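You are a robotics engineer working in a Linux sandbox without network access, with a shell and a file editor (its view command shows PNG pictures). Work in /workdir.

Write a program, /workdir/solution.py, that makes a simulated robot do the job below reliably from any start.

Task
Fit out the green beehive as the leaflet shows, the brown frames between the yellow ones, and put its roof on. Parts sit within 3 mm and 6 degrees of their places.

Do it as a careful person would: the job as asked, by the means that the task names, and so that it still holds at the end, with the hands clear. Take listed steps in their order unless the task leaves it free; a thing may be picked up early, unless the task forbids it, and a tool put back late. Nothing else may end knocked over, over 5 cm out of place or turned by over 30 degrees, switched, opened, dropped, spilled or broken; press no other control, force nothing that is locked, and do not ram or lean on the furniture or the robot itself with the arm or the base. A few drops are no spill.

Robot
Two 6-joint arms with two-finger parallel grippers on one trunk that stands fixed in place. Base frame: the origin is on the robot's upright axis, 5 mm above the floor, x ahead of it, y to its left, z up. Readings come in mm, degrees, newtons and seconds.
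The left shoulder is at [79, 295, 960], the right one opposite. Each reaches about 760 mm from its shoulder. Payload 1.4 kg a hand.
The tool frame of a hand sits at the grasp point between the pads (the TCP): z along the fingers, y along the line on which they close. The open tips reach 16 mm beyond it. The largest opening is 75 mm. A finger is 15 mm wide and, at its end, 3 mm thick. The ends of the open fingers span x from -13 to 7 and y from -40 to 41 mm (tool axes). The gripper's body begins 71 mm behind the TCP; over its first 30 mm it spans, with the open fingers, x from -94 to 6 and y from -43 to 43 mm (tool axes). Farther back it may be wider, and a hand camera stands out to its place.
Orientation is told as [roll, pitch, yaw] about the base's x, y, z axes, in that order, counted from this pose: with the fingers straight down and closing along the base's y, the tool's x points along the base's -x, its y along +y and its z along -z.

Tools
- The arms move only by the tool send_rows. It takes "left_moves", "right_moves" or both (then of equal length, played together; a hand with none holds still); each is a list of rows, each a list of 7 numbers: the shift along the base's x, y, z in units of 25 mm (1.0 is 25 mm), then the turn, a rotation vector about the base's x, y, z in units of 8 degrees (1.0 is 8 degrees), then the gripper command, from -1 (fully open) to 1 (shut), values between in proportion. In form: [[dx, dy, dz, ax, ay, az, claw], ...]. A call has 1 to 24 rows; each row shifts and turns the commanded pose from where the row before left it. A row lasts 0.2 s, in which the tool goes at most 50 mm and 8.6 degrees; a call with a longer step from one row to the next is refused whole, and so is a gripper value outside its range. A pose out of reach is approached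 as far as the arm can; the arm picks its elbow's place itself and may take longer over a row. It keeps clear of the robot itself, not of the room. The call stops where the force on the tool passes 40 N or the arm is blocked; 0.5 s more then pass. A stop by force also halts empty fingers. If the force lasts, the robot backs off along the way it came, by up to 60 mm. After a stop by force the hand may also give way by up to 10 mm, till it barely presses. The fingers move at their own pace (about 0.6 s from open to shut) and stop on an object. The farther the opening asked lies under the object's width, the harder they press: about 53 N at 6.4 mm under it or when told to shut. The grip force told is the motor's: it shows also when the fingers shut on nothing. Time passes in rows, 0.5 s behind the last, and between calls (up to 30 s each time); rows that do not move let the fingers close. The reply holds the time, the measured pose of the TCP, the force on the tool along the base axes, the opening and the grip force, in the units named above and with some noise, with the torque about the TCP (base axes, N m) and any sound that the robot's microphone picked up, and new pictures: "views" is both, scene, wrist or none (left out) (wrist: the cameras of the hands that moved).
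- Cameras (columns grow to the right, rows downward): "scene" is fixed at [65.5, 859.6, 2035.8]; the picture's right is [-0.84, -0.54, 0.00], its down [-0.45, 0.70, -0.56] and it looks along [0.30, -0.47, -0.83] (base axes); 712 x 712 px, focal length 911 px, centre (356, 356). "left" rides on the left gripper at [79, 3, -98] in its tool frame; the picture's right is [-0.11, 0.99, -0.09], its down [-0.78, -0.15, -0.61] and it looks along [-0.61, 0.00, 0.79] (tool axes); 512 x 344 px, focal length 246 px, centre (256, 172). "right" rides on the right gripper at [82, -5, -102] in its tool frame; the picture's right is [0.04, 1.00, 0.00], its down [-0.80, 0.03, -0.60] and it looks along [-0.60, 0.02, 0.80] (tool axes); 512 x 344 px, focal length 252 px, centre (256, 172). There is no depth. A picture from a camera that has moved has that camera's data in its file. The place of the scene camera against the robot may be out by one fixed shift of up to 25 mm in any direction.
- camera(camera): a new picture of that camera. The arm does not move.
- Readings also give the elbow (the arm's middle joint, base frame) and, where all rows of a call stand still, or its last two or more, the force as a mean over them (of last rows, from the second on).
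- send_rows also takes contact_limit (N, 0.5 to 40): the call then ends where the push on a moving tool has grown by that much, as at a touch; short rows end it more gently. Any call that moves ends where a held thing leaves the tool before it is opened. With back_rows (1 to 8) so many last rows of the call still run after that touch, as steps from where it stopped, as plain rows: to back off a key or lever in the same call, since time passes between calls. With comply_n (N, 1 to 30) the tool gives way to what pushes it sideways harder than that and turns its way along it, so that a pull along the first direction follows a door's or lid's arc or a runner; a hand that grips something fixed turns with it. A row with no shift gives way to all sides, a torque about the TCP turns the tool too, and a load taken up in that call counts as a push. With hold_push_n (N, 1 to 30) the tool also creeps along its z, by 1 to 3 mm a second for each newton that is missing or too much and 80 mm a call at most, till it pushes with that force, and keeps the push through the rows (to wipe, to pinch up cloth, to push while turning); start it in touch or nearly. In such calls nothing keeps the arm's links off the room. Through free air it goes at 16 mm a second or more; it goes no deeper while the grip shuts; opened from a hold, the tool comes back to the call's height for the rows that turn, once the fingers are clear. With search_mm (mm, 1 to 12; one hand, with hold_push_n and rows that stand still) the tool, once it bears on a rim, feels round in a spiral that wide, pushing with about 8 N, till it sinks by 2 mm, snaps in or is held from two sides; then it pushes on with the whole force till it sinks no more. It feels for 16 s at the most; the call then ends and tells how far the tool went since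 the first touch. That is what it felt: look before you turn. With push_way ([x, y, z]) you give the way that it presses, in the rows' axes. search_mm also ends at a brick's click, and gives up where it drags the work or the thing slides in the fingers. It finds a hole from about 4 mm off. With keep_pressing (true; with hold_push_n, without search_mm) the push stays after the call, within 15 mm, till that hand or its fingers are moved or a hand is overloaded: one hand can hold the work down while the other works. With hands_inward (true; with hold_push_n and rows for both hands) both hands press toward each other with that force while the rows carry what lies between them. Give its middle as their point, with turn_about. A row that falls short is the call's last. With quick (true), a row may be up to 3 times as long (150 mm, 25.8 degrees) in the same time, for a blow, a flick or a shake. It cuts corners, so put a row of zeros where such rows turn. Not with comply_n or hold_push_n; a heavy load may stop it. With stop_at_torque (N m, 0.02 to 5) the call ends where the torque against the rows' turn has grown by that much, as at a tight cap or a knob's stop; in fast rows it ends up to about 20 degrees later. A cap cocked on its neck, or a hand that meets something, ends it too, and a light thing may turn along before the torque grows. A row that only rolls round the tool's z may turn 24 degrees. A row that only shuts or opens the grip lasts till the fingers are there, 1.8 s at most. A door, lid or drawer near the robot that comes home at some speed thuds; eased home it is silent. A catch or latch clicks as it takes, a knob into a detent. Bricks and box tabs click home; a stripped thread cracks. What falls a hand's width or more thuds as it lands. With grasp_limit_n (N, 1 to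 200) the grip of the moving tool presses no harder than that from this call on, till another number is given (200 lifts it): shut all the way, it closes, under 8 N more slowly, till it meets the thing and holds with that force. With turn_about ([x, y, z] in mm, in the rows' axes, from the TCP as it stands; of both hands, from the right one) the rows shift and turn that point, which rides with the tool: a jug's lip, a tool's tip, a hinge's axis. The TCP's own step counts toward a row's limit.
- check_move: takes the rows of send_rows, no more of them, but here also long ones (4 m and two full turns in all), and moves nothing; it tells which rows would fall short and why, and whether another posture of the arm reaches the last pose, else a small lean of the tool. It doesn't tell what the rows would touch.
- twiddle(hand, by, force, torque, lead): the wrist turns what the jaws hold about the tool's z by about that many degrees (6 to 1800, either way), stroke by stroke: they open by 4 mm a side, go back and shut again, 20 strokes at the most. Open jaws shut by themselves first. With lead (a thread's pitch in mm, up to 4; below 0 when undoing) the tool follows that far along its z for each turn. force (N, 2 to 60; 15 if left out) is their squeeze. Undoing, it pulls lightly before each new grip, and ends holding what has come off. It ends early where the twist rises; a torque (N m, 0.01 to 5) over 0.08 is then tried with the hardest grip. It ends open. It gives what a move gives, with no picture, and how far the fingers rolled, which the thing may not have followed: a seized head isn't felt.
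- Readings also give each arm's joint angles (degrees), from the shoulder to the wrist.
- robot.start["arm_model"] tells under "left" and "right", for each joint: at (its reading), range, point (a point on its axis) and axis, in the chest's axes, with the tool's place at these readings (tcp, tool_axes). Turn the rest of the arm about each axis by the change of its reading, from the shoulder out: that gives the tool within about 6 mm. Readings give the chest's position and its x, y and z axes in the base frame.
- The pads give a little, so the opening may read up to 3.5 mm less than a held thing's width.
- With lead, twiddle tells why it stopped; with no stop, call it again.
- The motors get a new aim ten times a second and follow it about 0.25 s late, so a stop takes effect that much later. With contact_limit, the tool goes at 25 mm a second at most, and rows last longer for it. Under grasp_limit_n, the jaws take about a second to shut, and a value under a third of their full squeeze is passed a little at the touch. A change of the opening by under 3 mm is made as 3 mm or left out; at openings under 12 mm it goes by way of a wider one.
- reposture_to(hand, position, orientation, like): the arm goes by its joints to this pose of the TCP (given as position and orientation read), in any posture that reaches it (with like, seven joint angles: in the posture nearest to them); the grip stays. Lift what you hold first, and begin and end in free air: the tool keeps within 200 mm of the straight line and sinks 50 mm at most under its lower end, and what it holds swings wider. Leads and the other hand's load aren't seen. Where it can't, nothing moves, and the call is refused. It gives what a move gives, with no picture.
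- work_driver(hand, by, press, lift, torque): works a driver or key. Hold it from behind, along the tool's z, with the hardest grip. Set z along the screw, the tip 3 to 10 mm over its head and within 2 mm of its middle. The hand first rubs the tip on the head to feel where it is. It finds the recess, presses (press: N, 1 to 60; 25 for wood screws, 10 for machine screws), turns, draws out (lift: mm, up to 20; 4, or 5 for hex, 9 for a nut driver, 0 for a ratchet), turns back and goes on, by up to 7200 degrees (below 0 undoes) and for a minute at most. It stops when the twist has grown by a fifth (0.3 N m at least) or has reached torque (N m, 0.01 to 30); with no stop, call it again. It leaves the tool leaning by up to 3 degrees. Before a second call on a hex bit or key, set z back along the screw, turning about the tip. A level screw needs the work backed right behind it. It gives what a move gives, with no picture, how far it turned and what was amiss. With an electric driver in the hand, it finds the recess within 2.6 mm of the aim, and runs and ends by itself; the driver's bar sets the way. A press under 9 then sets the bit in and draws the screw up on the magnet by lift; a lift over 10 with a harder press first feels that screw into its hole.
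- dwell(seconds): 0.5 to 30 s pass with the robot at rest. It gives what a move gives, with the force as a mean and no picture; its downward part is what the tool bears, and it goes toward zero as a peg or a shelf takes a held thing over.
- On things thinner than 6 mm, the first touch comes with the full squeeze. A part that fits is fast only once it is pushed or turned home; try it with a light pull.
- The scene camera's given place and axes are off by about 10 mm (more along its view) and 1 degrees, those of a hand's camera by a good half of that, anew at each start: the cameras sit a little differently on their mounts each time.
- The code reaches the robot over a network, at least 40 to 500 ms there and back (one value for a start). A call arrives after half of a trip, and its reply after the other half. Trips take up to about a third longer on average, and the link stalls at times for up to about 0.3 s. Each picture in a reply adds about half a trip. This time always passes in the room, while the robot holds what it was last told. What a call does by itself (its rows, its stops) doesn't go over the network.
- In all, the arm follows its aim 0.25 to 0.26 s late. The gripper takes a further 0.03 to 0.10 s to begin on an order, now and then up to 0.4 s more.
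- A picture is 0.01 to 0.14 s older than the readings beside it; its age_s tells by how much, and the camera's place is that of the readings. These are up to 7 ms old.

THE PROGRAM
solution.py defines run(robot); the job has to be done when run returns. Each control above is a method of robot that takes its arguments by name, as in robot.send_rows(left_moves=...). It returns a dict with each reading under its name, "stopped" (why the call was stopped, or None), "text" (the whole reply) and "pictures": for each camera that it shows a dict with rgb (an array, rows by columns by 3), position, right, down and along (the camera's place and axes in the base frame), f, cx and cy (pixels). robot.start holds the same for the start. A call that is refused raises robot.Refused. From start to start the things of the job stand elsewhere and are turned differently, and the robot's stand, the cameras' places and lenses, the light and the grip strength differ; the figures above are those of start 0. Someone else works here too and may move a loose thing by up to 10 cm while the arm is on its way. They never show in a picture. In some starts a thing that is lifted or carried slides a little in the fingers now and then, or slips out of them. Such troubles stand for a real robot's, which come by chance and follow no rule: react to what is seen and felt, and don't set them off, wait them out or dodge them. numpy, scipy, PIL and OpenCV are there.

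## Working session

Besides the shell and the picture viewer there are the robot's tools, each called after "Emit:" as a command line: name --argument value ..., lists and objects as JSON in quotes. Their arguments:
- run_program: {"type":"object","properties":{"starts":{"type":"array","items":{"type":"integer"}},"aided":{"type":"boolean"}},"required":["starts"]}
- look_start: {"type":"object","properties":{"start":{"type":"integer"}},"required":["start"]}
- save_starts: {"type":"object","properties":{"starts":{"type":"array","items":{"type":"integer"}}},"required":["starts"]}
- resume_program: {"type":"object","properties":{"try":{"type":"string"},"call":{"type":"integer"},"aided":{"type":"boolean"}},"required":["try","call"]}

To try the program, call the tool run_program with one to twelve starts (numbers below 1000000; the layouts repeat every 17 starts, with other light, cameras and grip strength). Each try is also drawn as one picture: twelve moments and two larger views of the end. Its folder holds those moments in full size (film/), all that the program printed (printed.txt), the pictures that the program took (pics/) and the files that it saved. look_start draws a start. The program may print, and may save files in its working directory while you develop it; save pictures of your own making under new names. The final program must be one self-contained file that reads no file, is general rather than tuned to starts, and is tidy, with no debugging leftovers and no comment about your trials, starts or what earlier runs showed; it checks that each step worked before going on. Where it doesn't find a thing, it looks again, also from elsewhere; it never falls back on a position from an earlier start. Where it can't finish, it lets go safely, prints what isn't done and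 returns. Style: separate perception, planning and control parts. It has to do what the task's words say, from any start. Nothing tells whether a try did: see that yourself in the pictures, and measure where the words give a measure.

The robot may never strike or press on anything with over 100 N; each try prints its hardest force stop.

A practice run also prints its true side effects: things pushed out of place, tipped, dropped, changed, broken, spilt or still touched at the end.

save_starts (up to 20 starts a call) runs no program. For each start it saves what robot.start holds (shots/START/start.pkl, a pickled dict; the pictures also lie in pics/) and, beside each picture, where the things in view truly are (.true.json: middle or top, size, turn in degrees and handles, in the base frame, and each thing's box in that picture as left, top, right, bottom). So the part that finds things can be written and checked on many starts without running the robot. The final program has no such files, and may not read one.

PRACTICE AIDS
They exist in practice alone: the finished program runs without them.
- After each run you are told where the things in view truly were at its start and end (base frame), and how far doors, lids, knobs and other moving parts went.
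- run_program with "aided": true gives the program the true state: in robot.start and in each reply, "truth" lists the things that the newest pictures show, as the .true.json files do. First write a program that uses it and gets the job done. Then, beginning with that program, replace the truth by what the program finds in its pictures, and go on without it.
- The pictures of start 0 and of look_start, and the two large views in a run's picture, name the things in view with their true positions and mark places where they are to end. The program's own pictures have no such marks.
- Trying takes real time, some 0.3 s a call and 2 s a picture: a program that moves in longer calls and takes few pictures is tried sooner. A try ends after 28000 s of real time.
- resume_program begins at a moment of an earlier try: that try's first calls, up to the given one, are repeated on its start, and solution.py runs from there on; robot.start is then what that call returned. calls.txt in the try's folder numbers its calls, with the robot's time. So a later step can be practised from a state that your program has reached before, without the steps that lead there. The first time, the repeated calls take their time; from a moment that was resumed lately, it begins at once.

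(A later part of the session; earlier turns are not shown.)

```bash
cd /workdir; cat src/g_control.py src/h_job.py
```

```text
# ======================================================================================================
# Control
# ======================================================================================================

ROW_UNITS = np.array([25.0] * 3 + [8 * DEG] * 3)
MOST_ROWS = 24


class Setback(Exception):
    """Something did not go as planned, so the step has to be looked at anew."""


class Servo:
    """Learns where the soft, rubbing joints of an arm come to rest against their command."""

    STIFFNESS = np.array([80, 80, 80, 10, 10, 10])  # N m for a radian
    FRICTION = np.array([0.38, 0.25, 0.21, 0.095, 0.087, 0.07])  # N m
    LOAD_FRICTION = np.array([0.1, 0.1, 0.1, 0, 0, 0])
    JERK = np.array([0.07, 0.1, 0.08, 0.18, 0.15, 0.14]) * DEG
    AIMING_ERROR = 0.85

    def __init__(self):
        self.belief = Belief()
        self.friction = self.belief.add(np.full(6, 0.15), 1)
        self.sag = self.belief.add(np.full(6, 0.1 * DEG), (0, 0.13 * DEG, 0, 0, 0, 0))
        self.weight = self.belief.add([0])
        self.load_middle = np.zeros(3)

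    def bear(self, weight, middle=(0, 0, 0)):
        self.belief.fade(self.weight, 0, (0.4 * weight) ** 2)
        self.belief.mean[self.weight], self.load_middle = weight, np.asarray(middle, float)

    @classmethod
    def scatter(cls, joints):
        """In columns: the chance errors with which a move ends, as turns of the joints."""
        return np.c_[np.diag(cls.JERK), cls.AIMING_ERROR * np.linalg.inv(joint_twists(link_frames(joints)).T)[:, :3]]

    def _slopes(self, joints, ways):
        frames = link_frames(joints)
        friction = self.FRICTION + self.LOAD_FRICTION * np.abs(gravity_torques(frames))
        levers = joint_twists(frames) @ np.r_[-Z, np.cross(Z, carry(frames[6], self.load_middle[None])[0])] / 1e3
        return np.c_[-np.diag(ways * friction / self.STIFFNESS), np.eye(6), levers / self.STIFFNESS]

    def aim(self, joints, ways):
        """The command that brings the joints, turning in these ways, to these angles."""
        return joints - self._slopes(joints, ways) @ self.belief.mean

    def learn(self, before, joints, aim, ways):
        """Takes in where a move through free air has ended."""
        belief = self.belief
        belief.fade(self.sag, 1, np.eye(6) * min(length(joints - before), 1) * (0.04 * DEG) ** 2)
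        went = (joints - before) * ways > 0.8 * DEG
        slopes, scatter = self._slopes(joints, ways)[went], 1.3 * self.scatter(joints)[went]
        belief.observe(slopes, (joints - aim)[went] - slopes @ belief.mean, scatter @ scatter.T, gate=16)


def squares(matrices):
    return (matrices ** 2).sum((1, 2))


def eased(shares):
    return shares ** 2 * (3 - 2 * shares)


def paced(corners):
    """One set of joint angles for each row along a way, slow near its corners."""
    rows = []
    for first, last in zip(corners, corners[1:]):
        tools = link_frames(np.linspace(first, last, 9))[:, 6]
        steps = twist_of(inverse(tools[:-1]) @ tools[1:])
        count = 8 * max(length(steps[:, :3]).max() / 28, length(steps[:, 3:]).max() / (5 * DEG))
        shares = np.linspace(0, 1, 3 + int(max(count, np.abs(last - first).max() / (6 * DEG))))[1:, None]
        rows += list(first + (last - first) * eased(shares))
    return np.array(rows)


class Hand:
    """Moves one arm and its gripper, and keeps the world's postures up to date."""

    ALLOWED_TURN = 1.2 * DEG

    def __init__(self, robot, world, arm):
        self.robot, self.world, self.arm, self.name = robot, world, arm, arm.hand
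        self.servo = Servo()
        self.command, self.claw = read_tool(robot.start, self.name), -1.0
        arm.take_posture(Posture(read_joints(robot.start, self.name), FULL_GAP))
        arm.trust_reading()
        arm.camera_mount = inverse(placed(SHOULDERS[self.name]) @ self.command) \
            @ read_camera(robot.start['pictures'][self.name])

    @property
    def joints(self):
        return self.arm.posture.joints

    @property
    def gap(self):
        return self.arm.posture.gap

    def _read(self, reply):
        for name, arm in self.world.arms.items():
            joints = read_joints(reply, name)
            play = np.clip(arm.posture.play - (joints[0] - arm.posture.joints[0]) / arm.PLAY, -1, 1)
            strain = Servo.STIFFNESS * np.nan_to_num(joints - solve_joints(self.command)) * (not reply['stopped'])
            arm.take_posture(Posture(joints, reply[name + '_finger_gap'], play,
                                     strain if arm is self.arm else arm.posture.strain))

    def _rows(self, aims):
        poses = [self.command]
        for pose in link_frames(np.clip(aims, JOINT_LOW - 4 * DEG * (np.arange(6) == 2), JOINT_HIGH))[:, 6]:
            step = twist_of(inverse(poses[-1]) @ pose) / ROW_UNITS
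            poses += list(between(poses[-1], pose, 2 + int(max(length(step[:3]) / 1.9, length(step[3:]))))[1:])
        poses = np.array(poses)
        turns = Rotation.from_matrix(poses[1:, :3, :3] @ poses[:-1, :3, :3].swapaxes(1, 2)).as_rotvec()
        steps = np.c_[np.diff(poses[:, :3, 3], axis=0), turns] / ROW_UNITS
        return np.c_[steps, np.full(len(steps), self.claw)], poses[1:]

    def _send(self, aims):
        rows, poses = self._rows(np.vstack([aims, aims[-1]]))
        for some in np.array_split(np.arange(len(rows)), -(-len(rows) // MOST_ROWS)):
            reply = self.robot.send_rows(**{self.name + '_moves': rows[some].tolist()})
            self.command = moved(twist_of(poses[some[-1]]))
            self._read(reply)
            if reply['stopped'] or any('out of reach' in key for key in reply):
                self._start_afresh(reply)
                raise Setback(f"the {self.name} arm was stopped: {reply['stopped'] or 'out of reach'}")

    def _start_afresh(self, reply):
        """After a stop the robot's commanded pose is unknown, so it is set to where the tool is."""
        self.command = read_tool(reply, self.name)
        with suppress(self.robot.Refused):
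            self._read(self.robot.reposture_to(hand=self.name, position=reply[self.name + '_position'],
                                               orientation=reply[self.name + '_orientation']))

    def follow(self, path, urge=0.0):
        """Goes through rows of joint angles. Each joint is led ahead by what its friction, give and play take."""
        if not np.isfinite(path).all():
            raise Setback(f'the {self.name} arm does not reach')
        aims, ways, marks = [], np.zeros(6), self.joints
        for joints in path:
            going = np.abs(joints - marks) > 0.7 * Servo.JERK
            ways, marks = np.where(going, np.sign(joints - marks), ways), np.where(going, joints, marks)
            aim = self.servo.aim(joints, ways)
            aim += self.arm.GIVE * (self.arm.posture.strain - Servo.STIFFNESS * (joints - aim))
            aim[0] += abs(ways[0]) * (ways[0] + self.arm.posture.play) * self.arm.PLAY
            aims.append(aim + ways * urge)
        self._send(np.array(aims))
        return aims[-1], ways

    def swing(self, corners):
        """Goes through free air by way of some postures."""
        before = self.joints
        aim, ways = self.follow(paced([before, *corners]))
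        self.servo.learn(before, self.joints, aim, ways)

    def glide(self, tool, sway=None):
        """Goes straight to a tool pose. Swaying to and fro by a twist keeps a held part from wedging."""
        before, step = self.joints, twist_of(inverse(self.arm.pose) @ tool)
        if sway is None:
            count = 4 + int(max(length(step[:3]) / 9, length(step[3:]) / (3 * DEG)))
            twists = step * eased(np.linspace(0, 1, count)[1:, None])
        else:
            shares = np.linspace(0, 1, MOST_ROWS)[1:, None]
            twists = step * shares + sway * np.sin(8 * np.pi * shares)
        aim, ways = self.follow(self.arm.joints_for(self.arm.pose @ moved(twists)))
        if sway is None:
            self.servo.learn(before, self.joints, aim, ways)

    def settle(self, tool, points, gauge, nudges=5):
        """Nudges the tool till the points that ride on it are near enough to where `tool` has them.

        The rows of `gauge` turn a miss into shares of what is allowed. Joints move in jerks, so each
        nudge moves as few as will do.
        """
        choices, urge = grid(*[(0, 1)] * 6)[:, None], np.zeros(6)
        for _ in range(nudges):
            before, pose = self.joints, self.arm.pose
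            spots, axes = carry(pose, points), joint_twists(self.arm.frames(before))[:, 3:]
            misses = np.r_[((carry(tool, points) - spots) @ gauge.T).ravel(),
                           twist_of(tool @ inverse(pose))[3:] / self.ALLOWED_TURN][:, None]
            slopes = np.c_[(self.arm.velocities(spots) @ gauge.T).reshape(6, -1), axes / self.ALLOWED_TURN].T * choices
            normal = slopes.swapaxes(1, 2) @ slopes
            turns = np.linalg.solve(normal + 1e-4 * np.trace(normal[-1]) * np.eye(6), slopes.swapaxes(1, 2) @ misses)
            left = squares(slopes @ turns - misses) + 0.3 * squares(slopes @ Servo.scatter(before))
            if np.abs(misses).max() < 1 or left.min() > 0.85 * left[0]:
                return
            turn = turns[left.argmin(), :, 0]
            self.follow((before + np.sign(turn) * np.maximum(np.abs(turn), 0.8 * Servo.JERK))[None], urge)
            trace('nudge', self, before, turn, urge, np.abs(misses).max())
            stuck = np.abs(self.joints - before) < 0.3 * np.abs(turn)
            urge = np.where(stuck, urge + 0.6 * Servo.JERK, 0)

    def relax(self):
        """Stops pressing on whatever the hand touches."""
        self.follow(self.joints[None])

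    def set_gap(self, gap):
        self.claw = float(np.clip(1 - 2 * gap / FULL_GAP, -1, 1))
        self.follow(np.tile(self.joints, (4, 1)))


def sway_of(part, axis):
    """The twist of the tool that turns a held part a little about one of its own axes."""
    return adjoint(part.local_pose) @ np.r_[0, 0, 0, axis * min(2.5 * DEG, 2 / part.shape.radius)]


class Insertion:
    """Brings a held part straight into its seat. Before each gate it lines the part up without touching.

    Offsets are told from the seat, along the two axes across the way in and along the way out.
    """

    STROKE, STEP = 6.0, 32.0

    def __init__(self, hand, part, seat, watch):
        self.hand, self.part, self.seat, self.watch = hand, part, seat, watch
        self.own_axes = np.array([X, np.cross(seat.way_out, X), seat.way_out])
        self.random = np.random.default_rng()

    @property
    def goal(self):
        return self.seat.pose_for(self.part, self.hand.world)

    @property
    def axes(self):
        return self.own_axes @ self.seat.pose(self.hand.world)[:3, :3].T

    def offsets(self, points):
        return (carry(self.part.pose, points) - carry(self.goal, points)) @ self.axes.T

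    def tool(self, left, aside=(0, 0)):
        return placed(np.r_[aside, left] @ self.axes) @ self.goal @ inverse(self.part.local_pose)

    def section(self, gate):
        """The corners, on the part, of the section that enters the gate."""
        heights = self.part.corners @ self.own_axes[2]
        return self.part.corners[heights < heights.mean()] + gate.depth * self.part.scale * self.own_axes[2]

    def run(self):
        self.watch()
        for gate in self.seat.gates:
            self._enter(gate)
        self._go_home()
        self._centre()

    def withdraw(self):
        way_out = self.seat.exit(self.hand.world)
        done = self.offsets(self.part.corners)[:, 2].min()
        self.hand.glide(placed(unit(way_out) * max(length(way_out) - done, 0)) @ self.hand.arm.pose,
                        sway_of(self.part, self.own_axes[1]) if self.seat.guided else None)

    def _go_home(self):
        for beyond in (1.5, 3, 5):
            if self.seat.guided or beyond > 2:
                self.hand.glide(self.tool(-beyond), sway_of(self.part, self.own_axes[1]))
            else:
                self._advance(-beyond)
            self.watch()
            trace('home', self, self.part.corners)
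            left = self.offsets(self.part.corners)[:, 2]
            if left.mean() + left.min() < 3:
                return
        raise Setback(f'the {self.part.name} does not go home')

    def _centre(self):
        """Brings a part with much play to the middle of its seat."""
        corners = self.part.corners
        for _ in range(3):
            if self.seat.guided or length(self.offsets(corners).mean(0) / (1.5, 1.5, 3)) < 1:
                return
            self.hand.settle(self.tool(0.5), carry(self.part.local_pose, corners), self.axes / [[0.9], [0.9], [1.5]])
            self.watch()
            trace('centred', self, corners)

    def _advance(self, left, aside=(0, 0)):
        start = self.offsets(self.part.corners)[:, 2].mean()
        for stop in np.linspace(start, left, 2 + int(max(start - left, 0) / self.STEP))[1:]:
            self.hand.glide(self.tool(stop, aside))
            if length(self.offsets(self.part.corners).mean(0) - (*aside, max(stop, 0))) > 9:
                trace('caught', self, self.part.corners)
                raise Setback(f'the {self.part.name} catches on something')

    def _enter(self, gate):
        """Each stroke that fails makes it less likely that the gate is where the stroke went."""
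        distance, section = gate.distance * self.part.scale, self.section(gate)
        hover = 4 + 0.012 * length(np.ptp(section, axis=0))
        places = self.random.standard_t(2, (300, 2)).clip(-6, 6) * 0.5 * min(gate.play)
        places, odds = np.vstack([(0, 0), places, -places]) + (0, gate.porch), np.ones(601)

        def fitting(aims):
            return np.exp(-(((places - aims) / gate.play) ** 4).sum(-1))

        for _ in range(9):
            aim = places[(fitting(places[:, None]) @ odds - length(places - places[0])).argmax()]
            self._advance(distance + hover, aim)
            self.watch()
            trace(f'hover {distance:.1f} aim {aim.round(1)}', self, section)
            stroke, aim = self._line_up(section, np.r_[aim, distance], hover, gate.play)
            trace(f'lined {aim.round(1)}', self, section)
            self._thrust(stroke, section, distance - 3)
            self.watch()
            offsets = self.offsets(section)
            trace('stroke', self, section)
            astray = np.abs(offsets[:, :2].mean(0) - places[0]) > np.add(gate.play, 2.5)
            if offsets[:, 2].max() < distance - 1.8 and not astray.any():
                if gate.porch:
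                    self.hand.glide(self.tool(offsets[:, 2].mean() - 1, (0, -2)))
                    trace('lowered', self, section)
                return
            odds *= 1 - 0.75 * fitting(aim)
        raise Setback(f'the {self.part.name} does not go in')

    def _thrust(self, stroke, section, enough):
        """Turns the joints by the stroke, and once more with some urge if friction has left them short."""
        goal = self.hand.joints + stroke
        for urge in (0, 3 * Servo.JERK):
            rest = (goal - self.hand.joints) * (stroke != 0)
            self.hand.follow(self.hand.joints + np.linspace(0, rest, 4)[1:], urge)
            if self.offsets(section)[:, 2].max() < enough:
                return

    def _line_up(self, section, entry, hover, play):
        """Returns the turn of the joints that takes the section through the gate, and where it will enter."""
        turn, drift = self._plain_stroke(carry(self.part.pose, section))
        across = np.c_[np.eye(2), drift]
        gauge = np.vstack([across / (0.4 * np.c_[play].T + 0.1), Z / 2.5]) @ self.axes
        self.hand.settle(self.tool(entry[2] + hover, entry[:2] - hover * drift),
                         carry(self.part.local_pose, section), gauge, 9)
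        offset = self.offsets(section).mean(0) - entry * Z
        return turn * (offset[2] + self.STROKE), across @ offset

    def _plain_stroke(self, spots):
        """The turn of as few joints as will move the spots a mm inward, and how far they drift meanwhile."""
        choices = grid(*[(0, 1)] * 6)[1:, None]
        motions = self.hand.arm.velocities(spots) @ self.axes.T
        common = motions.mean(1)
        slopes = np.c_[common, 3 * (motions - common[:, None]).reshape(6, -1)].T * choices
        wanted = np.r_[-Z, np.zeros(spots.size)][:, None]
        turns = np.linalg.solve(slopes.swapaxes(1, 2) @ slopes + 250 * np.eye(6), slopes.swapaxes(1, 2) @ wanted)
        stray = slopes[:, :2] @ Servo.scatter(self.hand.joints)
        turn = turns[(12 * squares(slopes @ turns - wanted) + squares(stray) + 0.5 * squares(choices)).argmin(), :, 0]
        motion = turn @ common
        return turn / -motion[2], motion[:2] / -motion[2]


# ======================================================================================================
# The job
# ======================================================================================================

# Postures of the left arm; those of the right arm are their mirror images.
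REST = np.array([45, 0, 100, 78, 0, 0]) * DEG
SURVEY = np.array([(38, 10, 90, 78, 0, 10), (8, 10, 90, 78, 0, -6), (-24, 10, 90, 84, 0, 0), (-42, 26, 66, 80, 6, 0),
                   (-14, 38, 52, 70, -8, -8), (-12, 38, 50, 80, -10, 70), (14, 38, 52, 70, 8, 8),
                   (24, 38, 50, 80, 12, -70), (-14, 38, 50, 80, 12, -60)]) * DEG


def mirrored(joints, arm):
    side = SIDES[arm.hand]
    return joints * (side, 1, 1, 1, side, side)


def trace(*args):
    pass


class Job:
    """Goes through the leaflet's steps."""

    ATTEMPTS = 8

    def __init__(self, robot):
        self.world = world = World()
        self.hands = {arm: Hand(robot, world, arm) for arm in world.arms.values()}
        self.eyes, self.planner = Eyes(robot, world), Planner(world)
        self.seated, self.attempts = {}, dict.fromkeys(SEATS, 0)

    def run(self):
        with suppress(Setback):
            self.survey()
        while self.open_seats() and self.accomplish(self.open_seats()[0]):
            self.seated = {seat: part for seat, part in self.seated.items() if seat.holds(part, self.world, 3.5)}
        if self.open_seats():
            print('Not done:', ', '.join(seat.part for seat in self.open_seats()))
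        for arm in sorted(self.hands, key=lambda arm: not self.world.held_by(arm)):
            with suppress(Setback):
                self.free_hand(arm)
        for arm in list(self.hands) * 2:
            with suppress(Setback):
                self.park(arm)

    def open_seats(self):
        return [seat for seat in SEATS if seat not in self.seated]

    def accomplish(self, seat):
        while self.attempts[seat] < self.ATTEMPTS:
            self.attempts[seat] += 1
            try:
                self.take_stock(seat)
                self.fit(seat)
                return True
            except Setback as setback:
                print(f'Setback: {setback}.')
                trace('SETBACK', setback)
        return False

    # ---- looking

    def survey(self):
        inventory, pictures = Inventory(self.eyes), []
        for round_number, least_share in enumerate((0.58, 0.55, 0.5)):
            shots = [shot for hand in self.hands.values() for shot in self.tour(hand, again=round_number > 0)]
            pictures += [self.eyes.develop(shot) for shot in shots + [self.eyes.shoot('scene')]]
            inventory.complete(pictures, least_share)
            trace('survey', inventory.missing())
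            if not inventory.missing():
                return

    def tour(self, hand, again):
        """Pictures from high above the table. The first ones, with open fingers, tell how the camera sits."""
        arm, shots = hand.arm, []
        changes = again * self.planner.random.uniform(-1, 1, SURVEY.shape) * (12, 0, 0, 6, 8, 35) * DEG
        for joints in mirrored(SURVEY + changes, arm):
            if len(shots) == 4 and not again:
                arm.camera_mount = find_camera_mount(shots, arm.camera_mount)
                hand.set_gap(4)
            hand.swing([joints])
            shots.append(self.eyes.shoot(arm.hand))
        hand.swing([mirrored(REST, arm)])
        return shots

    def candidates(self, seat):
        parts = [part for part in self.world.named(seat.part) if part not in self.seated.values()]
        return [part for part in parts if part.parent in self.hands] or parts

    def take_stock(self, seat):
        """Finds out what has become of the things that a step needs."""
        for arm, hand in self.hands.items():
            part = self.world.held_by(arm)
            if part and hand.gap < 1.2:
                hand.servo.bear(0)
                part.put(placed(-carry(part.pose, part.skin)[:, 2].min() * Z) @ part.pose, np.zeros(6))
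                part.misses += 1
        for part in [self.world[seat.host]] + self.candidates(seat):
            if not part.known:
                raise Setback(f'the {part.name} was not found')
            for thing in reversed(part.stack):
                if thing.misses:
                    self.seek(thing)

    def seek(self, thing):
        """Looks from several sides for a thing that is not where it was."""
        world, pictures = self.world, [self.eyes.picture('scene')]
        for arm in sorted(self.hands, key=lambda arm: length(thing.middle - arm.foot.pose[:3, 3])):
            self.park(world.other(arm))
            for joints in self.planner.viewpoints(arm, thing.middle):
                self.travel(arm, joints)
                pictures.append(self.eyes.picture(arm.hand))
            if self.eyes.find_again(thing, pictures):
                return
        raise Setback(f'the {thing.name} is lost')

    def confirm(self, arm, *things):
        """Looks with the arm's camera and makes sure that the things are about where they were."""
        places = {each: each.middle for thing in things for each in thing.stack}
        self.eyes.look(arm, list(places))
        for thing in things:
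            if thing.misses or length(thing.middle - places[thing]) > 20:
                raise Setback(f'the {thing.name} is not where it was')

    # ---- moving

    def way(self, arm, joints):
        load = self.world.held_by(arm)
        room = Room(self.world, arm, arm.posture.gap, load and (load, load.local_pose), in_transit=True)
        for margin in (24, 15, 8) * bool(np.isfinite(joints).all()):
            corners = find_path(room, arm.posture.joints, joints, self.planner.random, margin)
            if corners:
                return corners
        raise Setback(f'no free way for the {arm.hand} arm')

    def travel(self, arm, joints):
        self.hands[arm].swing(self.way(arm, joints)[1:])

    def approach(self, arm, tool):
        """Travels to a tool pose, with a stop short of it to see whether the table is still as it was."""
        goal = arm.joints_for(tool)
        self.eyes.check_table()
        corners = short_of_end(self.way(arm, goal), 110)
        if len(corners) > 1:
            places = {thing: thing.middle for thing in self.world.known() if thing.parent is None}
            self.hands[arm].swing(corners[1:])
            self.eyes.look(arm)
            self.eyes.check_table()
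            for thing, place in places.items():
                if length(thing.middle - place) > 20:
                    raise Setback(f'the {thing.name} has been moved')
        self.travel(arm, goal)

    def park(self, arm):
        if length(arm.posture.joints - mirrored(REST, arm)) > 5 * DEG:
            self.travel(arm, mirrored(REST, arm))

    # ---- handling

    def fit(self, seat):
        parts = self.candidates(seat)
        for _ in range(5):
            move = self.planner.next_move(parts, seat)
            trace('move', move)
            if move is None:
                break
            try:
                self.carry_out(move)
            except Setback:
                self.planner.failures.append(move)
                raise
            if move.seat:
                return
            parts = [move.part]
        raise Setback(f'no way to bring the {seat.part} to its place')

    def carry_out(self, move):
        part, arm = move.part, move.grip.arm
        self.park(self.world.other(arm))
        if part.parent is not arm:
            self.pick(part, move.grip)
        deliver = self.insert if move.seat else self.hand_over if move.taker else self.set_down
        deliver(part, move)

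    def free_hand(self, arm):
        part = self.world.held_by(arm)
        move = part and self.planner.put_away(part)
        if move:
            self.carry_out(move)

    def take_hold(self, part, grip, rising):
        arm, hand = grip.arm, self.hands[grip.arm]
        gap = self.planner.opening(grip, part)
        pads = PAD_MIDDLE + grid((-8, 8), (-grip.width / 2, grip.width / 2), [0])
        hand.set_gap(gap)
        self.approach(arm, backed_off(part.pose @ grip.tool, 45 if rising else 70, rising))
        self.confirm(arm, part)
        for distance, slack in ((22, (3, 0.2 * (gap - grip.width), 5)), (0, (1.3, 0.8, 1.5))):
            hand.glide(backed_off(part.pose @ grip.tool, distance, rising))
            self.confirm(arm, part)
            tool = backed_off(part.pose @ grip.tool, distance, rising)
            hand.settle(tool, pads, tool[:3, :3].T / np.c_[slack].T)
        trace('before grasp', part, grip)
        hand.set_gap(0)
        if abs(hand.gap - grip.width + 1) > 4 or hand.gap < 1.2:
            hand.set_gap(gap)
            hand.glide(backed_off(arm.pose, 45, rising))
            raise Setback(f'the {part.name} is not between the fingers')
        # The pads bring the part to their middle and turn it parallel to themselves.
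        slid = twist_of(inverse(arm.pose) @ part.pose @ grip.tool) * (1, 0, 1, 0, 1, 0)
        part.put(arm.pose @ moved(slid) @ inverse(grip.tool), (1, 0.5, 1, 1, 1.5, 1), arm, arm.pose)
        hand.servo.bear(HANDLING[part.name].weight, carry(part.local_pose, part.shape.core[None])[0])

    def let_go(self, arm, part, host, rising=1):
        hand = self.hands[arm]
        gap = self.planner.opening(Grip(arm, inverse(part.pose) @ arm.pose, hand.gap), part)
        hand.servo.bear(0)
        hand.relax()
        hand.set_gap(gap)
        if part.parent is arm:
            part.put(part.pose, (1, 1, 1.5, 1, 1, 1), host, placed(part.middle))
        hand.glide(backed_off(arm.pose, 45 if rising else 70, rising))

    def pick(self, part, grip):
        arm, hand, lift, hosts = grip.arm, self.hands[grip.arm], self.planner.lift(part), part.stack[1:]
        self.take_hold(part, grip, 1)
        hand.glide(placed(lift) @ arm.pose, sway_of(part, Z) if 'slide' in part.name else None)
        for thing in hosts + [part]:
            thing.stir(1.5)
        self.confirm(arm, part)
        trace('lifted', part, grip)

    def bring(self, part, pose, *hosts):
        self.approach(part.parent, pose @ inverse(part.local_pose))
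        part.stir(1)
        self.confirm(part.parent, part, *hosts)

    def post_lookout(self, move):
        """Brings the idle arm's camera to where it can watch. Returns that arm in a list, or an empty list."""
        idle, joints = self.world.other(move.grip.arm), self.planner.lookout(move)
        trace('lookout', joints is not None and (joints / DEG).round())
        if joints is not None:
            with suppress(Setback):
                self.hands[idle].set_gap(4)
                self.travel(idle, joints)
                return [idle]
        return []

    def insert(self, part, move):
        arm, seat, host = part.parent, move.seat, self.world[move.seat.host]
        self.bring(part, placed(seat.exit(self.world)) @ move.pose, host.stack[-1])
        helpers = self.post_lookout(move)

        def watch():
            part.stir(0.3)
            for thing in host.stack:
                thing.stir(0.2 if thing.parent else 0.6)
            for helper in helpers:
                self.eyes.look(helper, [part] + host.stack)
            self.confirm(arm, part, host.stack[-1])

        insertion = Insertion(self.hands[arm], part, seat, watch)
        try:
            insertion.run()
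        except Setback:
            insertion.withdraw()
            raise
        self.let_go(arm, part, host)
        host.stack[-1].stir(0.6)
        for watcher in helpers + [arm]:
            self.eyes.look(watcher, part.stack)
        trace('seated', part, seat, self.world)
        if not seat.holds(part, self.world):
            raise Setback(f'the {part.name} does not sit right')
        self.seated[seat] = part

    def set_down(self, part, move):
        arm = part.parent
        self.bring(part, placed(Planner.SET_DOWN) @ move.pose)
        self.hands[arm].glide(placed(-2.5 * Z) @ move.pose @ inverse(part.local_pose))
        self.let_go(arm, part, None)
        self.confirm(arm, part)

    def hand_over(self, part, move):
        giver = part.parent
        self.bring(part, move.pose)
        self.take_hold(part, move.taker, 0)
        self.let_go(giver, part, None, 0)
        part.stir(1.5)
        self.confirm(move.taker.arm, part)


def run(robot):
    Job(robot).run()
```

```bash
cd /workdir; cat src/e_planning.py
```

```text
# ======================================================================================================
# Planning: room to move
# ======================================================================================================

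LINK_BALL_COUNT = sum(len(balls) for balls in LINK_BALLS.values())
UPPER_ARM_COUNT = len(LINK_BALLS[1])
OUTWARD = np.array([[np.cos(angle), np.sin(angle), -0.45] for angle in np.arange(-40, 61, 20) * DEG])


class Room:
    """Tells how near an arm, with what it holds, comes to anything else.

    `poses` overrides where things are (None: nowhere). `load` is the held thing and its pose in the tool.
    In transit the other arm counts too, and the height over the table counts only in part, which keeps
    the way above things that somebody may have moved.
    """

    FAR = 40.0

    def __init__(self, world, arm, gap, load=None, poses=None, in_transit=False):
        self.arm, self.gap = arm, gap
        poses = {**{thing: thing.pose for thing in world.known()}, **(poses or {})}
        self.things = [(thing, inverse(pose)) for thing, pose in poses.items()
                       if pose is not None and not (load and thing is load[0])]
        self.load = carry(load[1], load[0].skin) if load else None
        self.trunk = carry(world.base.pose, TRUNK + [[-18], [18]])
        self.shoulder = carry(arm.foot.pose, np.outer((-60, -25, 5), Z))
        other = world.other(arm)
        self.other = other.balls(other.posture.joints, other.posture.gap) if in_transit else None
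        self.height_share = 0.25 if in_transit else 1
        self.near_edge = world.table[:, 0].min() - 10
        # What stands behind the kit is unknown, so a leaning fence keeps the arm over the kit.
        self.fence = (np.vstack([world.table, (450, 600), (450, -600)]) @ OUTWARD[:, :2].T).max(0) + 70

    def from_things(self, points, radii):
        gaps = np.minimum(points[..., 2] * self.height_share, (self.fence - points @ OUTWARD.T).min(-1))
        gaps = np.minimum(gaps, outside(np.abs(points - self.trunk.mean(0)) - np.ptp(self.trunk, axis=0) / 2))
        gaps = np.minimum(gaps, self.FAR + radii)
        for thing, back in self.things:
            shape, local = thing.shape, carry(back, points) / thing.scale
            near = (np.abs(local - shape.middle) - (shape.bounds[1] - shape.middle)).max(-1) * thing.scale < gaps
            gaps[near] = np.minimum(gaps[near], shape.distance(local[near]) * thing.scale)
        return gaps - radii

    def clearance(self, joints):
        """The least distance for each row of joint angles; bulky parts count as a little bigger."""
        middles, radii = self.arm.balls(joints, self.gap)
        bulky = radii > 13
        gaps = self.from_things(middles[:, UPPER_ARM_COUNT:], (radii + 4 * bulky)[UPPER_ARM_COUNT:]).min(1)
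        hand = bulky & (np.arange(len(radii)) >= LINK_BALL_COUNT) | (np.arange(len(radii)) == LINK_BALL_COUNT)
        spots, sizes = middles[:, hand], radii[hand]
        if self.load is not None:
            load = carry(self.arm.frames(joints)[:, 6], self.load)
            gaps = np.minimum(gaps, self.from_things(load, 0).min(1))
            gaps = np.minimum(gaps, load[..., 0].mean(1) - self.near_edge)
            spots, sizes = np.concatenate([spots, load[:, ::4]], 1), np.r_[sizes, np.zeros(len(self.load[::4]))]
        own = np.concatenate([middles[:, :UPPER_ARM_COUNT], np.tile(self.shoulder, (len(joints), 1, 1))], 1)
        gaps = np.minimum(gaps, ball_gaps(spots, sizes, own, np.full(own.shape[1], 50)))
        if self.other is not None:
            spots = np.concatenate([spots, middles[:, :LINK_BALL_COUNT]], 1)
            gaps = np.minimum(gaps, ball_gaps(spots, np.r_[sizes, radii[:LINK_BALL_COUNT]], *self.other))
        return gaps


def ball_gaps(middles, radii, other_middles, other_radii):
    squares = (middles ** 2).sum(-1)[..., None] + (other_middles ** 2).sum(-1)[..., None, :] \
        - 2 * middles @ other_middles.swapaxes(-1, -2)
    return (np.sqrt(np.abs(squares)) - radii[:, None] - other_radii).min((-1, -2))


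def find_path(room, start, goal, random, margin):
    """Corners of a way through joint space that keeps the margin, except close to its ends; or None."""
    levers = np.array([550, 550, 400, 260, 200, 140])
    at_ends = np.minimum(room.clearance(np.array([start, goal])), margin) - 2

    def free_part(first, last):
        steps = np.linspace(first, last, int(length((last - first) * levers) / 20) + 2)
        needed = (at_ends + margin ** 2 / 5000 * length((steps[:, None] - [start, goal]) * levers)).min(1)
        return steps[np.logical_and.accumulate(room.clearance(steps) >= np.minimum(needed, margin))]

    def joins(first, last):
        steps = free_part(first, last)
        return len(steps) > 0 and np.allclose(steps[-1], last)

    def nearest(tree, joints):
        return min(tree, key=lambda branch: length((branch[-1] - joints) * levers))

    def shortened(corners):
        last = next((i for i in range(len(corners) - 1, 1, -1) if joins(corners[0], corners[i])), 1)
        return corners if len(corners) == 1 else [corners[0]] + shortened(corners[last:])

    if joins(start, goal):
        return [start, goal]
    trees = [[start]], [[goal]]
    for attempt in range(300):
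        spread = min(0.06 + 0.008 * attempt, 0.6)
        target = start + (goal - start) * random.random() + spread * (random.normal(size=6) - (0, 0.7, 0.7, 0, 0, 0))
        target = np.clip(target, JOINT_LOW + 4 * DEG, JOINT_HIGH - 4 * DEG)
        side = attempt % 2
        branch = nearest(trees[side], target)
        steps = free_part(branch[-1], target)
        if len(steps) > 1:
            trees[side].append(branch + [steps[-1]])
            halves = [trees[side][-1], nearest(trees[1 - side], steps[-1])]
            if joins(steps[-1], halves[1][-1]):
                return shortened(halves[side] + halves[1 - side][::-1])
    return None


def short_of_end(corners, distance):
    """The way as far as where the tool comes within `distance` of its end; only its start if that is near."""
    end = link_frames(corners[-1])[6, :3, 3]
    for index in reversed(range(len(corners) - 1)):
        steps = np.linspace(corners[index], corners[index + 1], 40)
        far = steps[length(link_frames(steps)[:, 6, :3, 3] - end) > distance]
        if len(far):
            return corners[:index + 1] + [far[-1]] * bool(length(far[-1] - far[0]) > 8 * DEG)
    return corners[:1]


# ======================================================================================================
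# Planning: the leaflet's steps
# ======================================================================================================

@dataclass
class Gate:
    """A narrow opening that a part enters at `distance` before its place.

    The section that enters lies `depth` behind the part's leading face. It has `play` to either side
    along the two axes across the way. Over an open `porch` it enters higher by so much, and is then lowered.
    """
    distance: float
    play: tuple
    depth: float = 0.0
    porch: float = 0.0


def ear_gates(depth):
    """A part that hangs by two ears passes the rim of the box, and then two pairs of spacers."""
    return Gate(23.5, (4, 1.3), depth), Gate(6.7, (1.1, 4), depth)


@dataclass(eq=False)
class Seat:
    """Where a part belongs on its host, and the straight way in, which is `depth` long.

    A part that runs in guides may wedge there. It leans from the wall within its play, to give the hand room.
    """
    part: str
    host: str
    place: tuple
    depth: float
    gates: tuple
    way_out: tuple = (0, 0, 1)
    guided: bool = False

    def pose(self, world):
        host = world[self.host]
        return host.pose @ placed(np.multiply(self.place, host.scale)) @ turned(0, 2 * DEG * self.guided)

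    def pose_for(self, part, world):
        """The seat's pose at the heading that is nearest to the part's."""
        return max(self.pose(world) @ HANDLING[self.part].turns, key=lambda pose: pose[:3, 0] @ part.pose[:3, 0])

    def holds(self, part, world, allowance=2.5):
        """Whether the part sits in this seat."""
        miss = inverse(self.pose_for(part, world)) @ part.pose
        middle = part.shape.middle * part.scale
        turn = twist_of(miss)[3:] * (1, 1, HANDLING[self.part].headings < 3)
        return length(carry(miss, middle[None])[0] - middle) < allowance and length(turn) < 5 * DEG

    def exit(self, world):
        """From its place to where the part is clear of its host."""
        host = world[self.host]
        return host.pose[:3, :3] @ self.way_out * (self.depth * host.scale + 18)


SLIDE_GATES = (Gate(37.4, (0.9, 1.1)),)
FRAME_GATES = (Gate(91.9, (6, 5)), *ear_gates(91.9))
SEATS = [
    Seat('landing board', 'hive', (ENTRANCE_X, FRONT - 26, 7.8), 32.3, (Gate(32.3, (0.8, 3), porch=2.4),), (0, -1, 0),
         guided=True),
    Seat('entrance slide', 'hive', (ENTRANCE_X, FRONT - 2.4, 21.8), 38, SLIDE_GATES, guided=True),
    Seat('vent slide', 'hive', (VENT_X, FRONT - 2.4, 21.8), 38, SLIDE_GATES, guided=True),
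    Seat('feeder', 'hive', (79.3, 0, 49), 93.5, (Gate(86, (4, 6)), Gate(70, (4, 3.8)), *ear_gates(70))),
    Seat('float', 'feeder', (0, 0, 4.3), 89, (Gate(79.4, (2.1, 2.5)),)),
    Seat('excluder', 'hive', (40.3, 0, 15.7), 127, (Gate(103.3, (5, 1.5)), *ear_gates(103.3))),
    Seat('brood frame', 'hive', (-21.9, 0, 27.1), 115.4, FRAME_GATES),
    Seat('brood frame', 'hive', (-56, 0, 27.1), 115.4, FRAME_GATES),
    Seat('honey frame', 'hive', (12.2, 0, 27.1), 115.4, FRAME_GATES),
    Seat('honey frame', 'hive', (-90, 0, 27.1), 115.4, FRAME_GATES),
    Seat('crown board', 'hive', (0, 0, 134.9), 7.6, (Gate(7.6, (1.3, 1.1)),)),
    Seat('feed bung', 'crown board', FEED_HOLE + (-0.9,), 8.4, (Gate(8.4, (0.85, 0.85)),)),
    Seat('cell plug', 'crown board', CELL_HOLE + (-0.9,), 8.4, (Gate(8.4, (0.8, 0.8)),)),
    Seat('roof', 'hive', (0, 0, 130), 31, (Gate(12.5, (2.4, 2.4)),)),
]


# ======================================================================================================
# Planning: grasps and regrasps
# ======================================================================================================

@dataclass
class Pinch:
    """A place at which the pads can hold a part, the line on which they close, and the width there."""
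    point: tuple
    across: np.ndarray
    width: float
    cost: float = 0.0


@dataclass
class Handling:
    """How a part can be held, at how many headings it is alike, its newtons, and whether it stands safely."""
    pinches: list
    headings: int
    weight: float
    stands: bool = True

    @property
    def turns(self):
        return turned(2, np.arange(self.headings) * 2 * np.pi / self.headings)


def bar_pinches(top, width):
    return [Pinch((0, y, top - 4.5), X, width, abs(y) / 25) for y in (0, -18, 18, -33, 33, -41, 41)] \
        + [Pinch((0, y, top - 6.8), Z, 13.6, 6) for y in (-58, 58)]


FRAME_PINCHES = bar_pinches(105.7, 17.8) + [Pinch((0, y, 60), X, 17.8, 3) for y in (-42, 42)]
SLIDE_PINCHES = [Pinch((0, -14, 52), X, 13.4), Pinch((0, 0, 51), X, 40, 1.5), Pinch((0, 0, 12), X, 40, 1.5),
                 Pinch((0, 0, 9), Y, 4.1, 0.5), Pinch((0, -10, 53), Y, 23.9, 0.5)]
HANDLING = {
    'landing board': Handling([Pinch((0, -21, 17.5), X, 29.2), Pinch((0, -21.2, 16), Y, 9.6)], 1, 0.2),
    'entrance slide': Handling(SLIDE_PINCHES, 1, 0.15, stands=False),
    'vent slide': Handling(SLIDE_PINCHES, 1, 0.15, stands=False),
    'feeder': Handling([Pinch((22.2, y, 72), X, 2, abs(y) / 30) for y in (-15, 0, 15)], 2, 0.6),
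    'float': Handling([Pinch((0, 0, 67), turned(2, angle * DEG)[:3, 0], 11.8) for angle in range(0, 180, 15)], 2, 0.15),
    'excluder': Handling(bar_pinches(116.8, 12), 2, 0.3, stands=False),
    'brood frame': Handling(FRAME_PINCHES, 2, 0.5, stands=False),
    'honey frame': Handling(FRAME_PINCHES, 2, 0.5, stands=False),
    'crown board': Handling([Pinch((0, 0, 19.5), X, 43.5), Pinch((0, 0, 19.5), Y, 15.3)], 1, 1.3),
    'feed bung': Handling([Pinch((0, 0, 19), X, 39.3)], 24, 0.15),
    'cell plug': Handling([Pinch((0, 0, 19), X, 30.5)], 24, 0.1),
    'roof': Handling([Pinch((x, 0, 52.5), Y, 16, x / 10) for x in (0, 15, 30)], 2, 3.2),
}


@dataclass
class Grip:
    """A hand at a part: the tool's pose in the part's frame, and the width between the pads."""
    arm: ArmModel
    tool: np.ndarray
    width: float
    cost: float = 0.0

    def resembles(self, other, spacing):
        return self.arm is other.arm and np.abs((self.tool - other.tool) / (1, 1, 1, 50)).max() < spacing

    def balls(self):
        """The open hand in the part's frame, with room to spare."""
        balls = gripper_balls(self.width + 12, self.arm.camera_mount[:3, 3])
        return carry(self.tool, balls[:, :3]), 1.4 * balls[:, 3]


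@dataclass
class Move:
    """Take the part with `grip` and bring it to `pose`: into its seat, onto the table, or to the taker."""
    part: Thing
    grip: Grip
    pose: np.ndarray
    cost: float
    seat: Seat = None
    taker: Grip = None


def all_grips(arm, part):
    grips = []
    for pinch in HANDLING[part.name].pinches:
        for across in (pinch.across, -pinch.across):
            down = -Z if abs(across[2]) < 0.5 else Y
            upright = placed(np.multiply(pinch.point, part.scale), np.c_[np.cross(across, down), across, down])
            grips += [Grip(arm, tool, pinch.width * part.scale, pinch.cost)
                      for tool in upright @ turned(1, np.arange(-180, 180, 4) * DEG) @ placed(-PAD_MIDDLE)]
    balls = {width: gripper_balls(width + 6, arm.camera_mount[:3, 3]) for width in {grip.width for grip in grips}}
    return [grip for grip in grips if (part.shape.distance(carry(grip.tool, balls[grip.width][:, :3]) / part.scale)
                                       * part.scale > balls[grip.width][:, 3]).all()]


def backed_off(tools, distance=45, rising=1.0):
    """Where open fingers are after they have left a part backward and upward, along their pads."""
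    up = Z - tools[..., :3, 1] * tools[..., 2:3, 1]
    back = -tools[..., :3, 2] * (0.01 + tools[..., 2:3, 2] ** 2)
    return placed(distance * unit(rising * up + back)) @ tools


def posture_cost(joints):
    room = joint_room(joints) / DEG
    return np.where(room > 3, np.maximum(0, 16 - room) ** 2 / 50, np.inf)


def in_sight(eye, points, scene, middles, radii):
    """Which points neither the things of the scene nor some balls hide from an eye."""
    rays, depths = unit(points - eye), length(points - eye)
    nearest = np.clip((middles - eye) @ rays.T, 0, depths)[..., None] * rays + eye
    past_balls = (length(nearest - middles[:, None]) > radii[:, None] + 4).all(0)
    return past_balls & (cast_rays(eye, rays, scene)[0] > depths - 3)


def cost_of(option):
    return option.cost


def varied(grips, spacing, count):
    """The cheapest grips of each arm, without those that are much like a cheaper one."""
    chosen = {grip.arm: [] for grip in grips}
    for grip in sorted(grips, key=cost_of):
        if len(chosen[grip.arm]) < count and not any(grip.resembles(other, spacing) for other in chosen[grip.arm]):
            chosen[grip.arm].append(grip)
    return sum(chosen.values(), [])


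class Planner:
    """Chooses the hand and the grip for a part, and a regrasp where no one grip will do."""

    REGRASP_COST = 5.0
    SET_DOWN = 30 * Z

    def __init__(self, world):
        self.world = world
        self.random = np.random.default_rng(0)
        self.failures = []  # the moves that went wrong

    def next_move(self, parts, seat):
        """The best Move toward the seat for one of the parts, or None."""
        givers = {part: self._givers(part) for part in parts}
        moves = [move for part in parts for move in self._into_seat(givers[part], part, seat)]
        if min(map(cost_of, moves), default=np.inf) > self.REGRASP_COST + 4:
            part = min(parts, key=lambda part: min(map(cost_of, givers[part]), default=np.inf))
            grips = self._grips(part)
            givers, last = varied(givers[part], 0.15, 40), self._into_seat(grips, part, seat)
            moves += self._regrasps(part, givers, last)
            moves = moves or self._regrasps(part, givers, self._regrasps(part, varied(grips, 0.4, 120), last))
        return min(moves, key=cost_of, default=None)

    def put_away(self, part):
        """A Move that sets the held part on the table, or None."""
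        holders = self._givers(part)
        return min(self._by_table(part, holders, holders), key=cost_of, default=None)

    def lift(self, part):
        """The way that frees a part from what it rests in."""
        for seat in SEATS:
            if seat.part == part.name and part.parent is self.world[seat.host]:
                return seat.exit(self.world)
        low = carry(part.pose, part.skin)[:, 2].min()
        tops = [carry(host.pose, host.corners)[:, 2].max() for host in part.stack[1:]]
        return Z * max(max(tops, default=0) - low + 16, 40)

    def opening(self, grip, part):
        """The gap at which the fingers have the most room, beside the part and beside its neighbours."""
        joints = grip.arm.joints_for(np.array([backed_off(part.pose @ grip.tool, way) for way in (0, 12, 30)]))
        gaps = np.minimum(grip.width + np.array([5, 8, 12, 16, 22]), FULL_GAP)
        return max(gaps, key=lambda gap: min((gap - grip.width) / 2, 1 + np.nanmin(
            Room(self.world, grip.arm, gap, poses={part: None}).clearance(joints), initial=Room.FAR)))

    def _outlooks(self, room, spot, eyes, margin):
        """The free postures that put the arm's camera at one of the eyes, turned to the spot; and those eyes."""
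        along = unit(spot - eyes)
        right = unit(np.cross(along, self.random.normal(size=eyes.shape)))
        cameras = placed(eyes, np.stack([right, np.cross(along, right), along], -1)) @ turned(0, -20 * DEG)
        joints = room.arm.joints_for(cameras @ inverse(room.arm.camera_mount))
        good = np.flatnonzero(joint_room(joints) > 5 * DEG)[:600]
        if len(good):
            good = good[room.clearance(joints[good]) > margin]
        return joints[good], eyes[good]

    def viewpoints(self, arm, spot, count=3):
        """High postures from which the arm's camera sees the spot, each from another side."""
        load = self.world.held_by(arm)
        room = Room(self.world, arm, arm.posture.gap, load and (load, load.local_pose), in_transit=True)
        eyes = spot * (1, 1, 0) + self.random.normal(size=(2500, 3)) * (130, 130, 30) + (-60, 0, 370)
        joints, eyes = self._outlooks(room, spot, eyes, 35)
        scene, back = [(thing, thing.pose) for thing in self.world.known() if thing is not load], unit(eyes - spot)
        worth, chosen = back[:, 2] ** 2 * np.where(cast_rays(spot + 20 * Z, back, scene)[0] > 1e3, 1, 0.3), []
        while len(chosen) < count and worth.max(initial=0) > 0:
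            chosen.append(joints[worth.argmax()])
            worth *= np.minimum(length(back - back[worth.argmax()]) / 0.8, 1)
        return chosen

    def lookout(self, move):
        """A posture from which the idle arm sees the part go into its seat across the other camera's view."""
        part, worker, arm = move.part, move.grip.arm, self.world.other(move.grip.arm)
        poses = placed(np.outer((0, 0.25, 0.6, 1), move.seat.exit(self.world))) @ move.pose
        tools = poses @ inverse(part.local_pose)
        middles, radii = worker.balls(np.nan_to_num(worker.joints_for(np.r_[tools, backed_off(tools[:1])])), FULL_GAP)
        room = Room(self.world, arm, arm.posture.gap, in_transit=True)
        room.other = np.vstack(middles[:, radii > 7]), np.tile(radii[radii > 7], len(middles))
        spot = carry(tools[1], PAD_MIDDLE[None])[0] - 25 * Z
        backs = unit(self.random.normal(size=(9000, 3)) * (1, 1, 0.3) + 1.1 * Z)
        joints, eyes = self._outlooks(room, spot, spot + backs * self.random.uniform(200, 520, (9000, 1)), 32)
        aside = length(np.cross(unit(eyes - spot), unit((tools[1] @ worker.camera_mount)[:3, 3] - spot)))
        worth = aside ** 2 / np.maximum(length(eyes - spot), 200 + part.shape.radius)
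        best = np.argsort(-worth)[:60]
        scene = [(thing, thing.pose) for thing in self.world.known() if thing is not part]
        points = carry(poses[1], part.shape.edge_points[::12] * part.scale)
        worth = [worth[i] * in_sight(eyes[i], points, scene, middles[1], radii).mean() for i in best]
        return joints[best[np.argmax(worth)]] if worth else None

    def _rate(self, grips, part, pose, way_out):
        """For each grip: the cost of moving the part between `pose` and `way_out`, and its best heading."""
        turns = HANDLING[part.name].turns
        tools = pose @ turns[:, None] @ np.array([grip.tool for grip in grips])
        costs = np.full(tools.shape[:2], np.inf)
        for arm, width in {(grip.arm, grip.width) for grip in grips}:
            some = np.array([grip.arm is arm and grip.width == width for grip in grips])
            costs[:, some] = self._rate_tools(arm, width, tools[:, some].reshape(-1, 4, 4), part,
                                              way_out).reshape(len(turns), -1)
        return [(grip, grip.cost + cost, turn) for grip, cost, turn in zip(grips, costs.min(0), turns[costs.argmin(0)])
                if np.isfinite(cost)]

    def _rate_tools(self, arm, width, tools, part, way_out):
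        shares = np.linspace(0, 1, 2 + int(length(way_out) / 45))
        joints = arm.joints_for(np.concatenate([placed(shares[:, None, None] * way_out) @ tools, [backed_off(tools)]]))
        costs = posture_cost(joints).max(0)
        some = np.isfinite(costs)
        if some.any():
            room = Room(self.world, arm, width + 3, poses={part: None})
            gaps = room.clearance(joints[:, some].reshape(-1, 6)).reshape(len(joints), -1)
            costs[some] += np.where(gaps.min(0) > -0.3, np.maximum(0, 6 - gaps.min(0)) ** 2 / 8, np.inf) \
                + np.maximum(0, 15 - gaps[-2:].min(0)) / 8
        looking_down = -(tools @ arm.camera_mount)[:, 2, 2]
        return costs + 2 * (0.8 - np.minimum(looking_down, 0.8)) ** 2

    def _wary(self, grip, part):
        """A grip costs the more, the more often its like has failed."""
        count = sum(move.part is part and grip.resembles(move.grip, 0.25) for move in self.failures)
        return replace(grip, cost=grip.cost + count ** 2)

    def _grips(self, part):
        return [self._wary(grip, part) for arm in self.world.arms.values() for grip in all_grips(arm, part)]

    def _givers(self, part):
        """The grips with which the part can be taken from where it is."""
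        if isinstance(part.parent, ArmModel):
            return [self._wary(Grip(part.parent, inverse(part.local_pose), part.parent.posture.gap + 1), part)]
        return [replace(grip, tool=turn @ grip.tool, cost=cost)
                for grip, cost, turn in self._rate(self._grips(part), part, part.pose, self.lift(part))]

    def _into_seat(self, grips, part, seat):
        pose = seat.pose(self.world)
        return [Move(part, grip, pose @ turn, cost, seat)
                for grip, cost, turn in grips and self._rate(grips, part, pose, seat.exit(self.world))]

    def _regrasps(self, part, givers, next_moves):
        """Moves of the givers after which one of the next moves can begin."""
        handling, moves = HANDLING[part.name], []
        takers = varied([replace(move.grip, cost=move.cost) for move in next_moves], 0.15, 3 + 36 // handling.headings)
        takers = [replace(grip, tool=turn @ grip.tool) for grip in takers for turn in handling.turns]
        if givers and takers:
            moves = self._by_table(part, givers, takers) if handling.stands else []
            moves = moves or [move for arm in self.world.arms.values() for move in self._by_hand(
                part, [grip for grip in givers if grip.arm is arm], [grip for grip in takers if grip.arm is not arm])]
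        return moves

    @staticmethod
    def _reach(grips, poses, retreats=(0,)):
        """The cost of the arm's posture for each pose of a part (rows) and each grip (columns)."""
        back = placed(np.outer(retreats, -Z))[:, None]
        return np.transpose([grip.cost + posture_cost(grip.arm.joints_for(poses @ grip.tool @ back)).max(0)
                             for grip in grips])

    def free_places(self, part):
        """Upright poses on the table that are clear of everything else, and how cramped each is."""
        world = self.world
        spots = grid(*(np.arange(low, high, 30) for low, high in WORK_AREA.T), [0])
        poses = placed(spots)[:, None] @ turned(2, np.arange(0, 360, 20) * DEG)
        poses = self.random.permutation(poses.reshape(-1, 4, 4))
        outline = grid(*np.linspace(*part.shape.bounds[:, :2], 7).T, [3]) * part.scale
        poses = poses[world.overhang(poses[:, :3, 3]) < -20 - 0.15 * part.shape.radius]
        overhang, gaps = world.overhang(carry(poses, part.corners)).max(1), np.full(len(poses), 60.0)
        for thing in set(world.known()) - {part}:
            local = carry(inverse(thing.middle_pose) @ poses, outline)
            gaps = np.minimum(gaps, outside(np.abs(local) - np.ptp(thing.corners, axis=0) / 2).min(1))
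        return poses[gaps > 18][:2500], ((60 - gaps) / 30 + np.maximum(overhang, 0) / 20)[gaps > 18][:2500]

    def _by_table(self, part, givers, takers):
        """Regrasps for which the part is set down."""
        poses, cramped = self.free_places(part)
        rough, moves = cramped + sum(self._reach(grips, poses).min(1) for grips in (givers, takers)), []
        for tried, i in enumerate(np.argsort(rough)[:min(60, np.isfinite(rough).sum())]):
            taking = [cost for _, cost, _ in self._rate(takers, part, poses[i], self.SET_DOWN)]
            moves += [Move(part, grip, poses[i] @ turn, cost + min(taking) + cramped[i] + self.REGRASP_COST)
                      for grip, cost, turn in taking and self._rate(givers, part, poses[i], self.SET_DOWN)]
            if moves and tried > 8:
                break
        return moves

    def _by_hand(self, part, givers, takers):
        """Hand-overs in the free air between the arms."""
        if not givers or not takers:
            return []
        count = 1200 + 3000 // len(givers)
        draws = self.random.normal(size=(count, 6)) * (35, 50, 45, 0.7, 0.7, 0) + (375, 0, 230, 0, 0, 0)
        poses = moved(draws) @ turned(2, self.random.uniform(0, 2 * np.pi, count)) @ placed(-part.shape.middle)
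        taking = self._reach(takers, poses, (0, 70)) + (length(draws[:, 3:]) + (draws[:, 2] - 200) / 80)[:, None]
        hands, moves = [taker.balls() for taker in takers], []
        for giver, giving in zip(givers, self._reach(givers, poses, (0, 70)).T):
            apart = np.array([ball_gaps(*giver.balls(), *hand) for hand in hands])
            costs = giving[:, None] + taking + np.where(apart > 2, np.maximum(0, 15 - apart) / 3, np.inf)
            for i in np.argsort(costs.min(1))[:4 + 60 // len(givers)]:
                taker = takers[costs[i].argmin()]
                if np.isfinite(costs[i].min()) and self._can_meet(part, poses[i], (giver, taker)):
                    moves.append(Move(part, giver, poses[i], costs[i].min() + self.REGRASP_COST, taker=taker))
                    break
        return moves

    def _can_meet(self, part, pose, grips):
        arms = []
        for grip in grips:
            joints = grip.arm.joints_for(np.array([backed_off(pose @ grip.tool, way, 0) for way in (0, 70)]))
            room = Room(self.world, grip.arm, grip.width + 12, (part, inverse(grip.tool)))
            if room.clearance(joints).min() < 25:
                return False
            arms.append(grip.arm.balls(joints[0], grip.width + 12))
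        return all(ball_gaps(middles[:LINK_BALL_COUNT], radii[:LINK_BALL_COUNT], *other) > 25
                   for (middles, radii), other in (arms, arms[::-1]))
```

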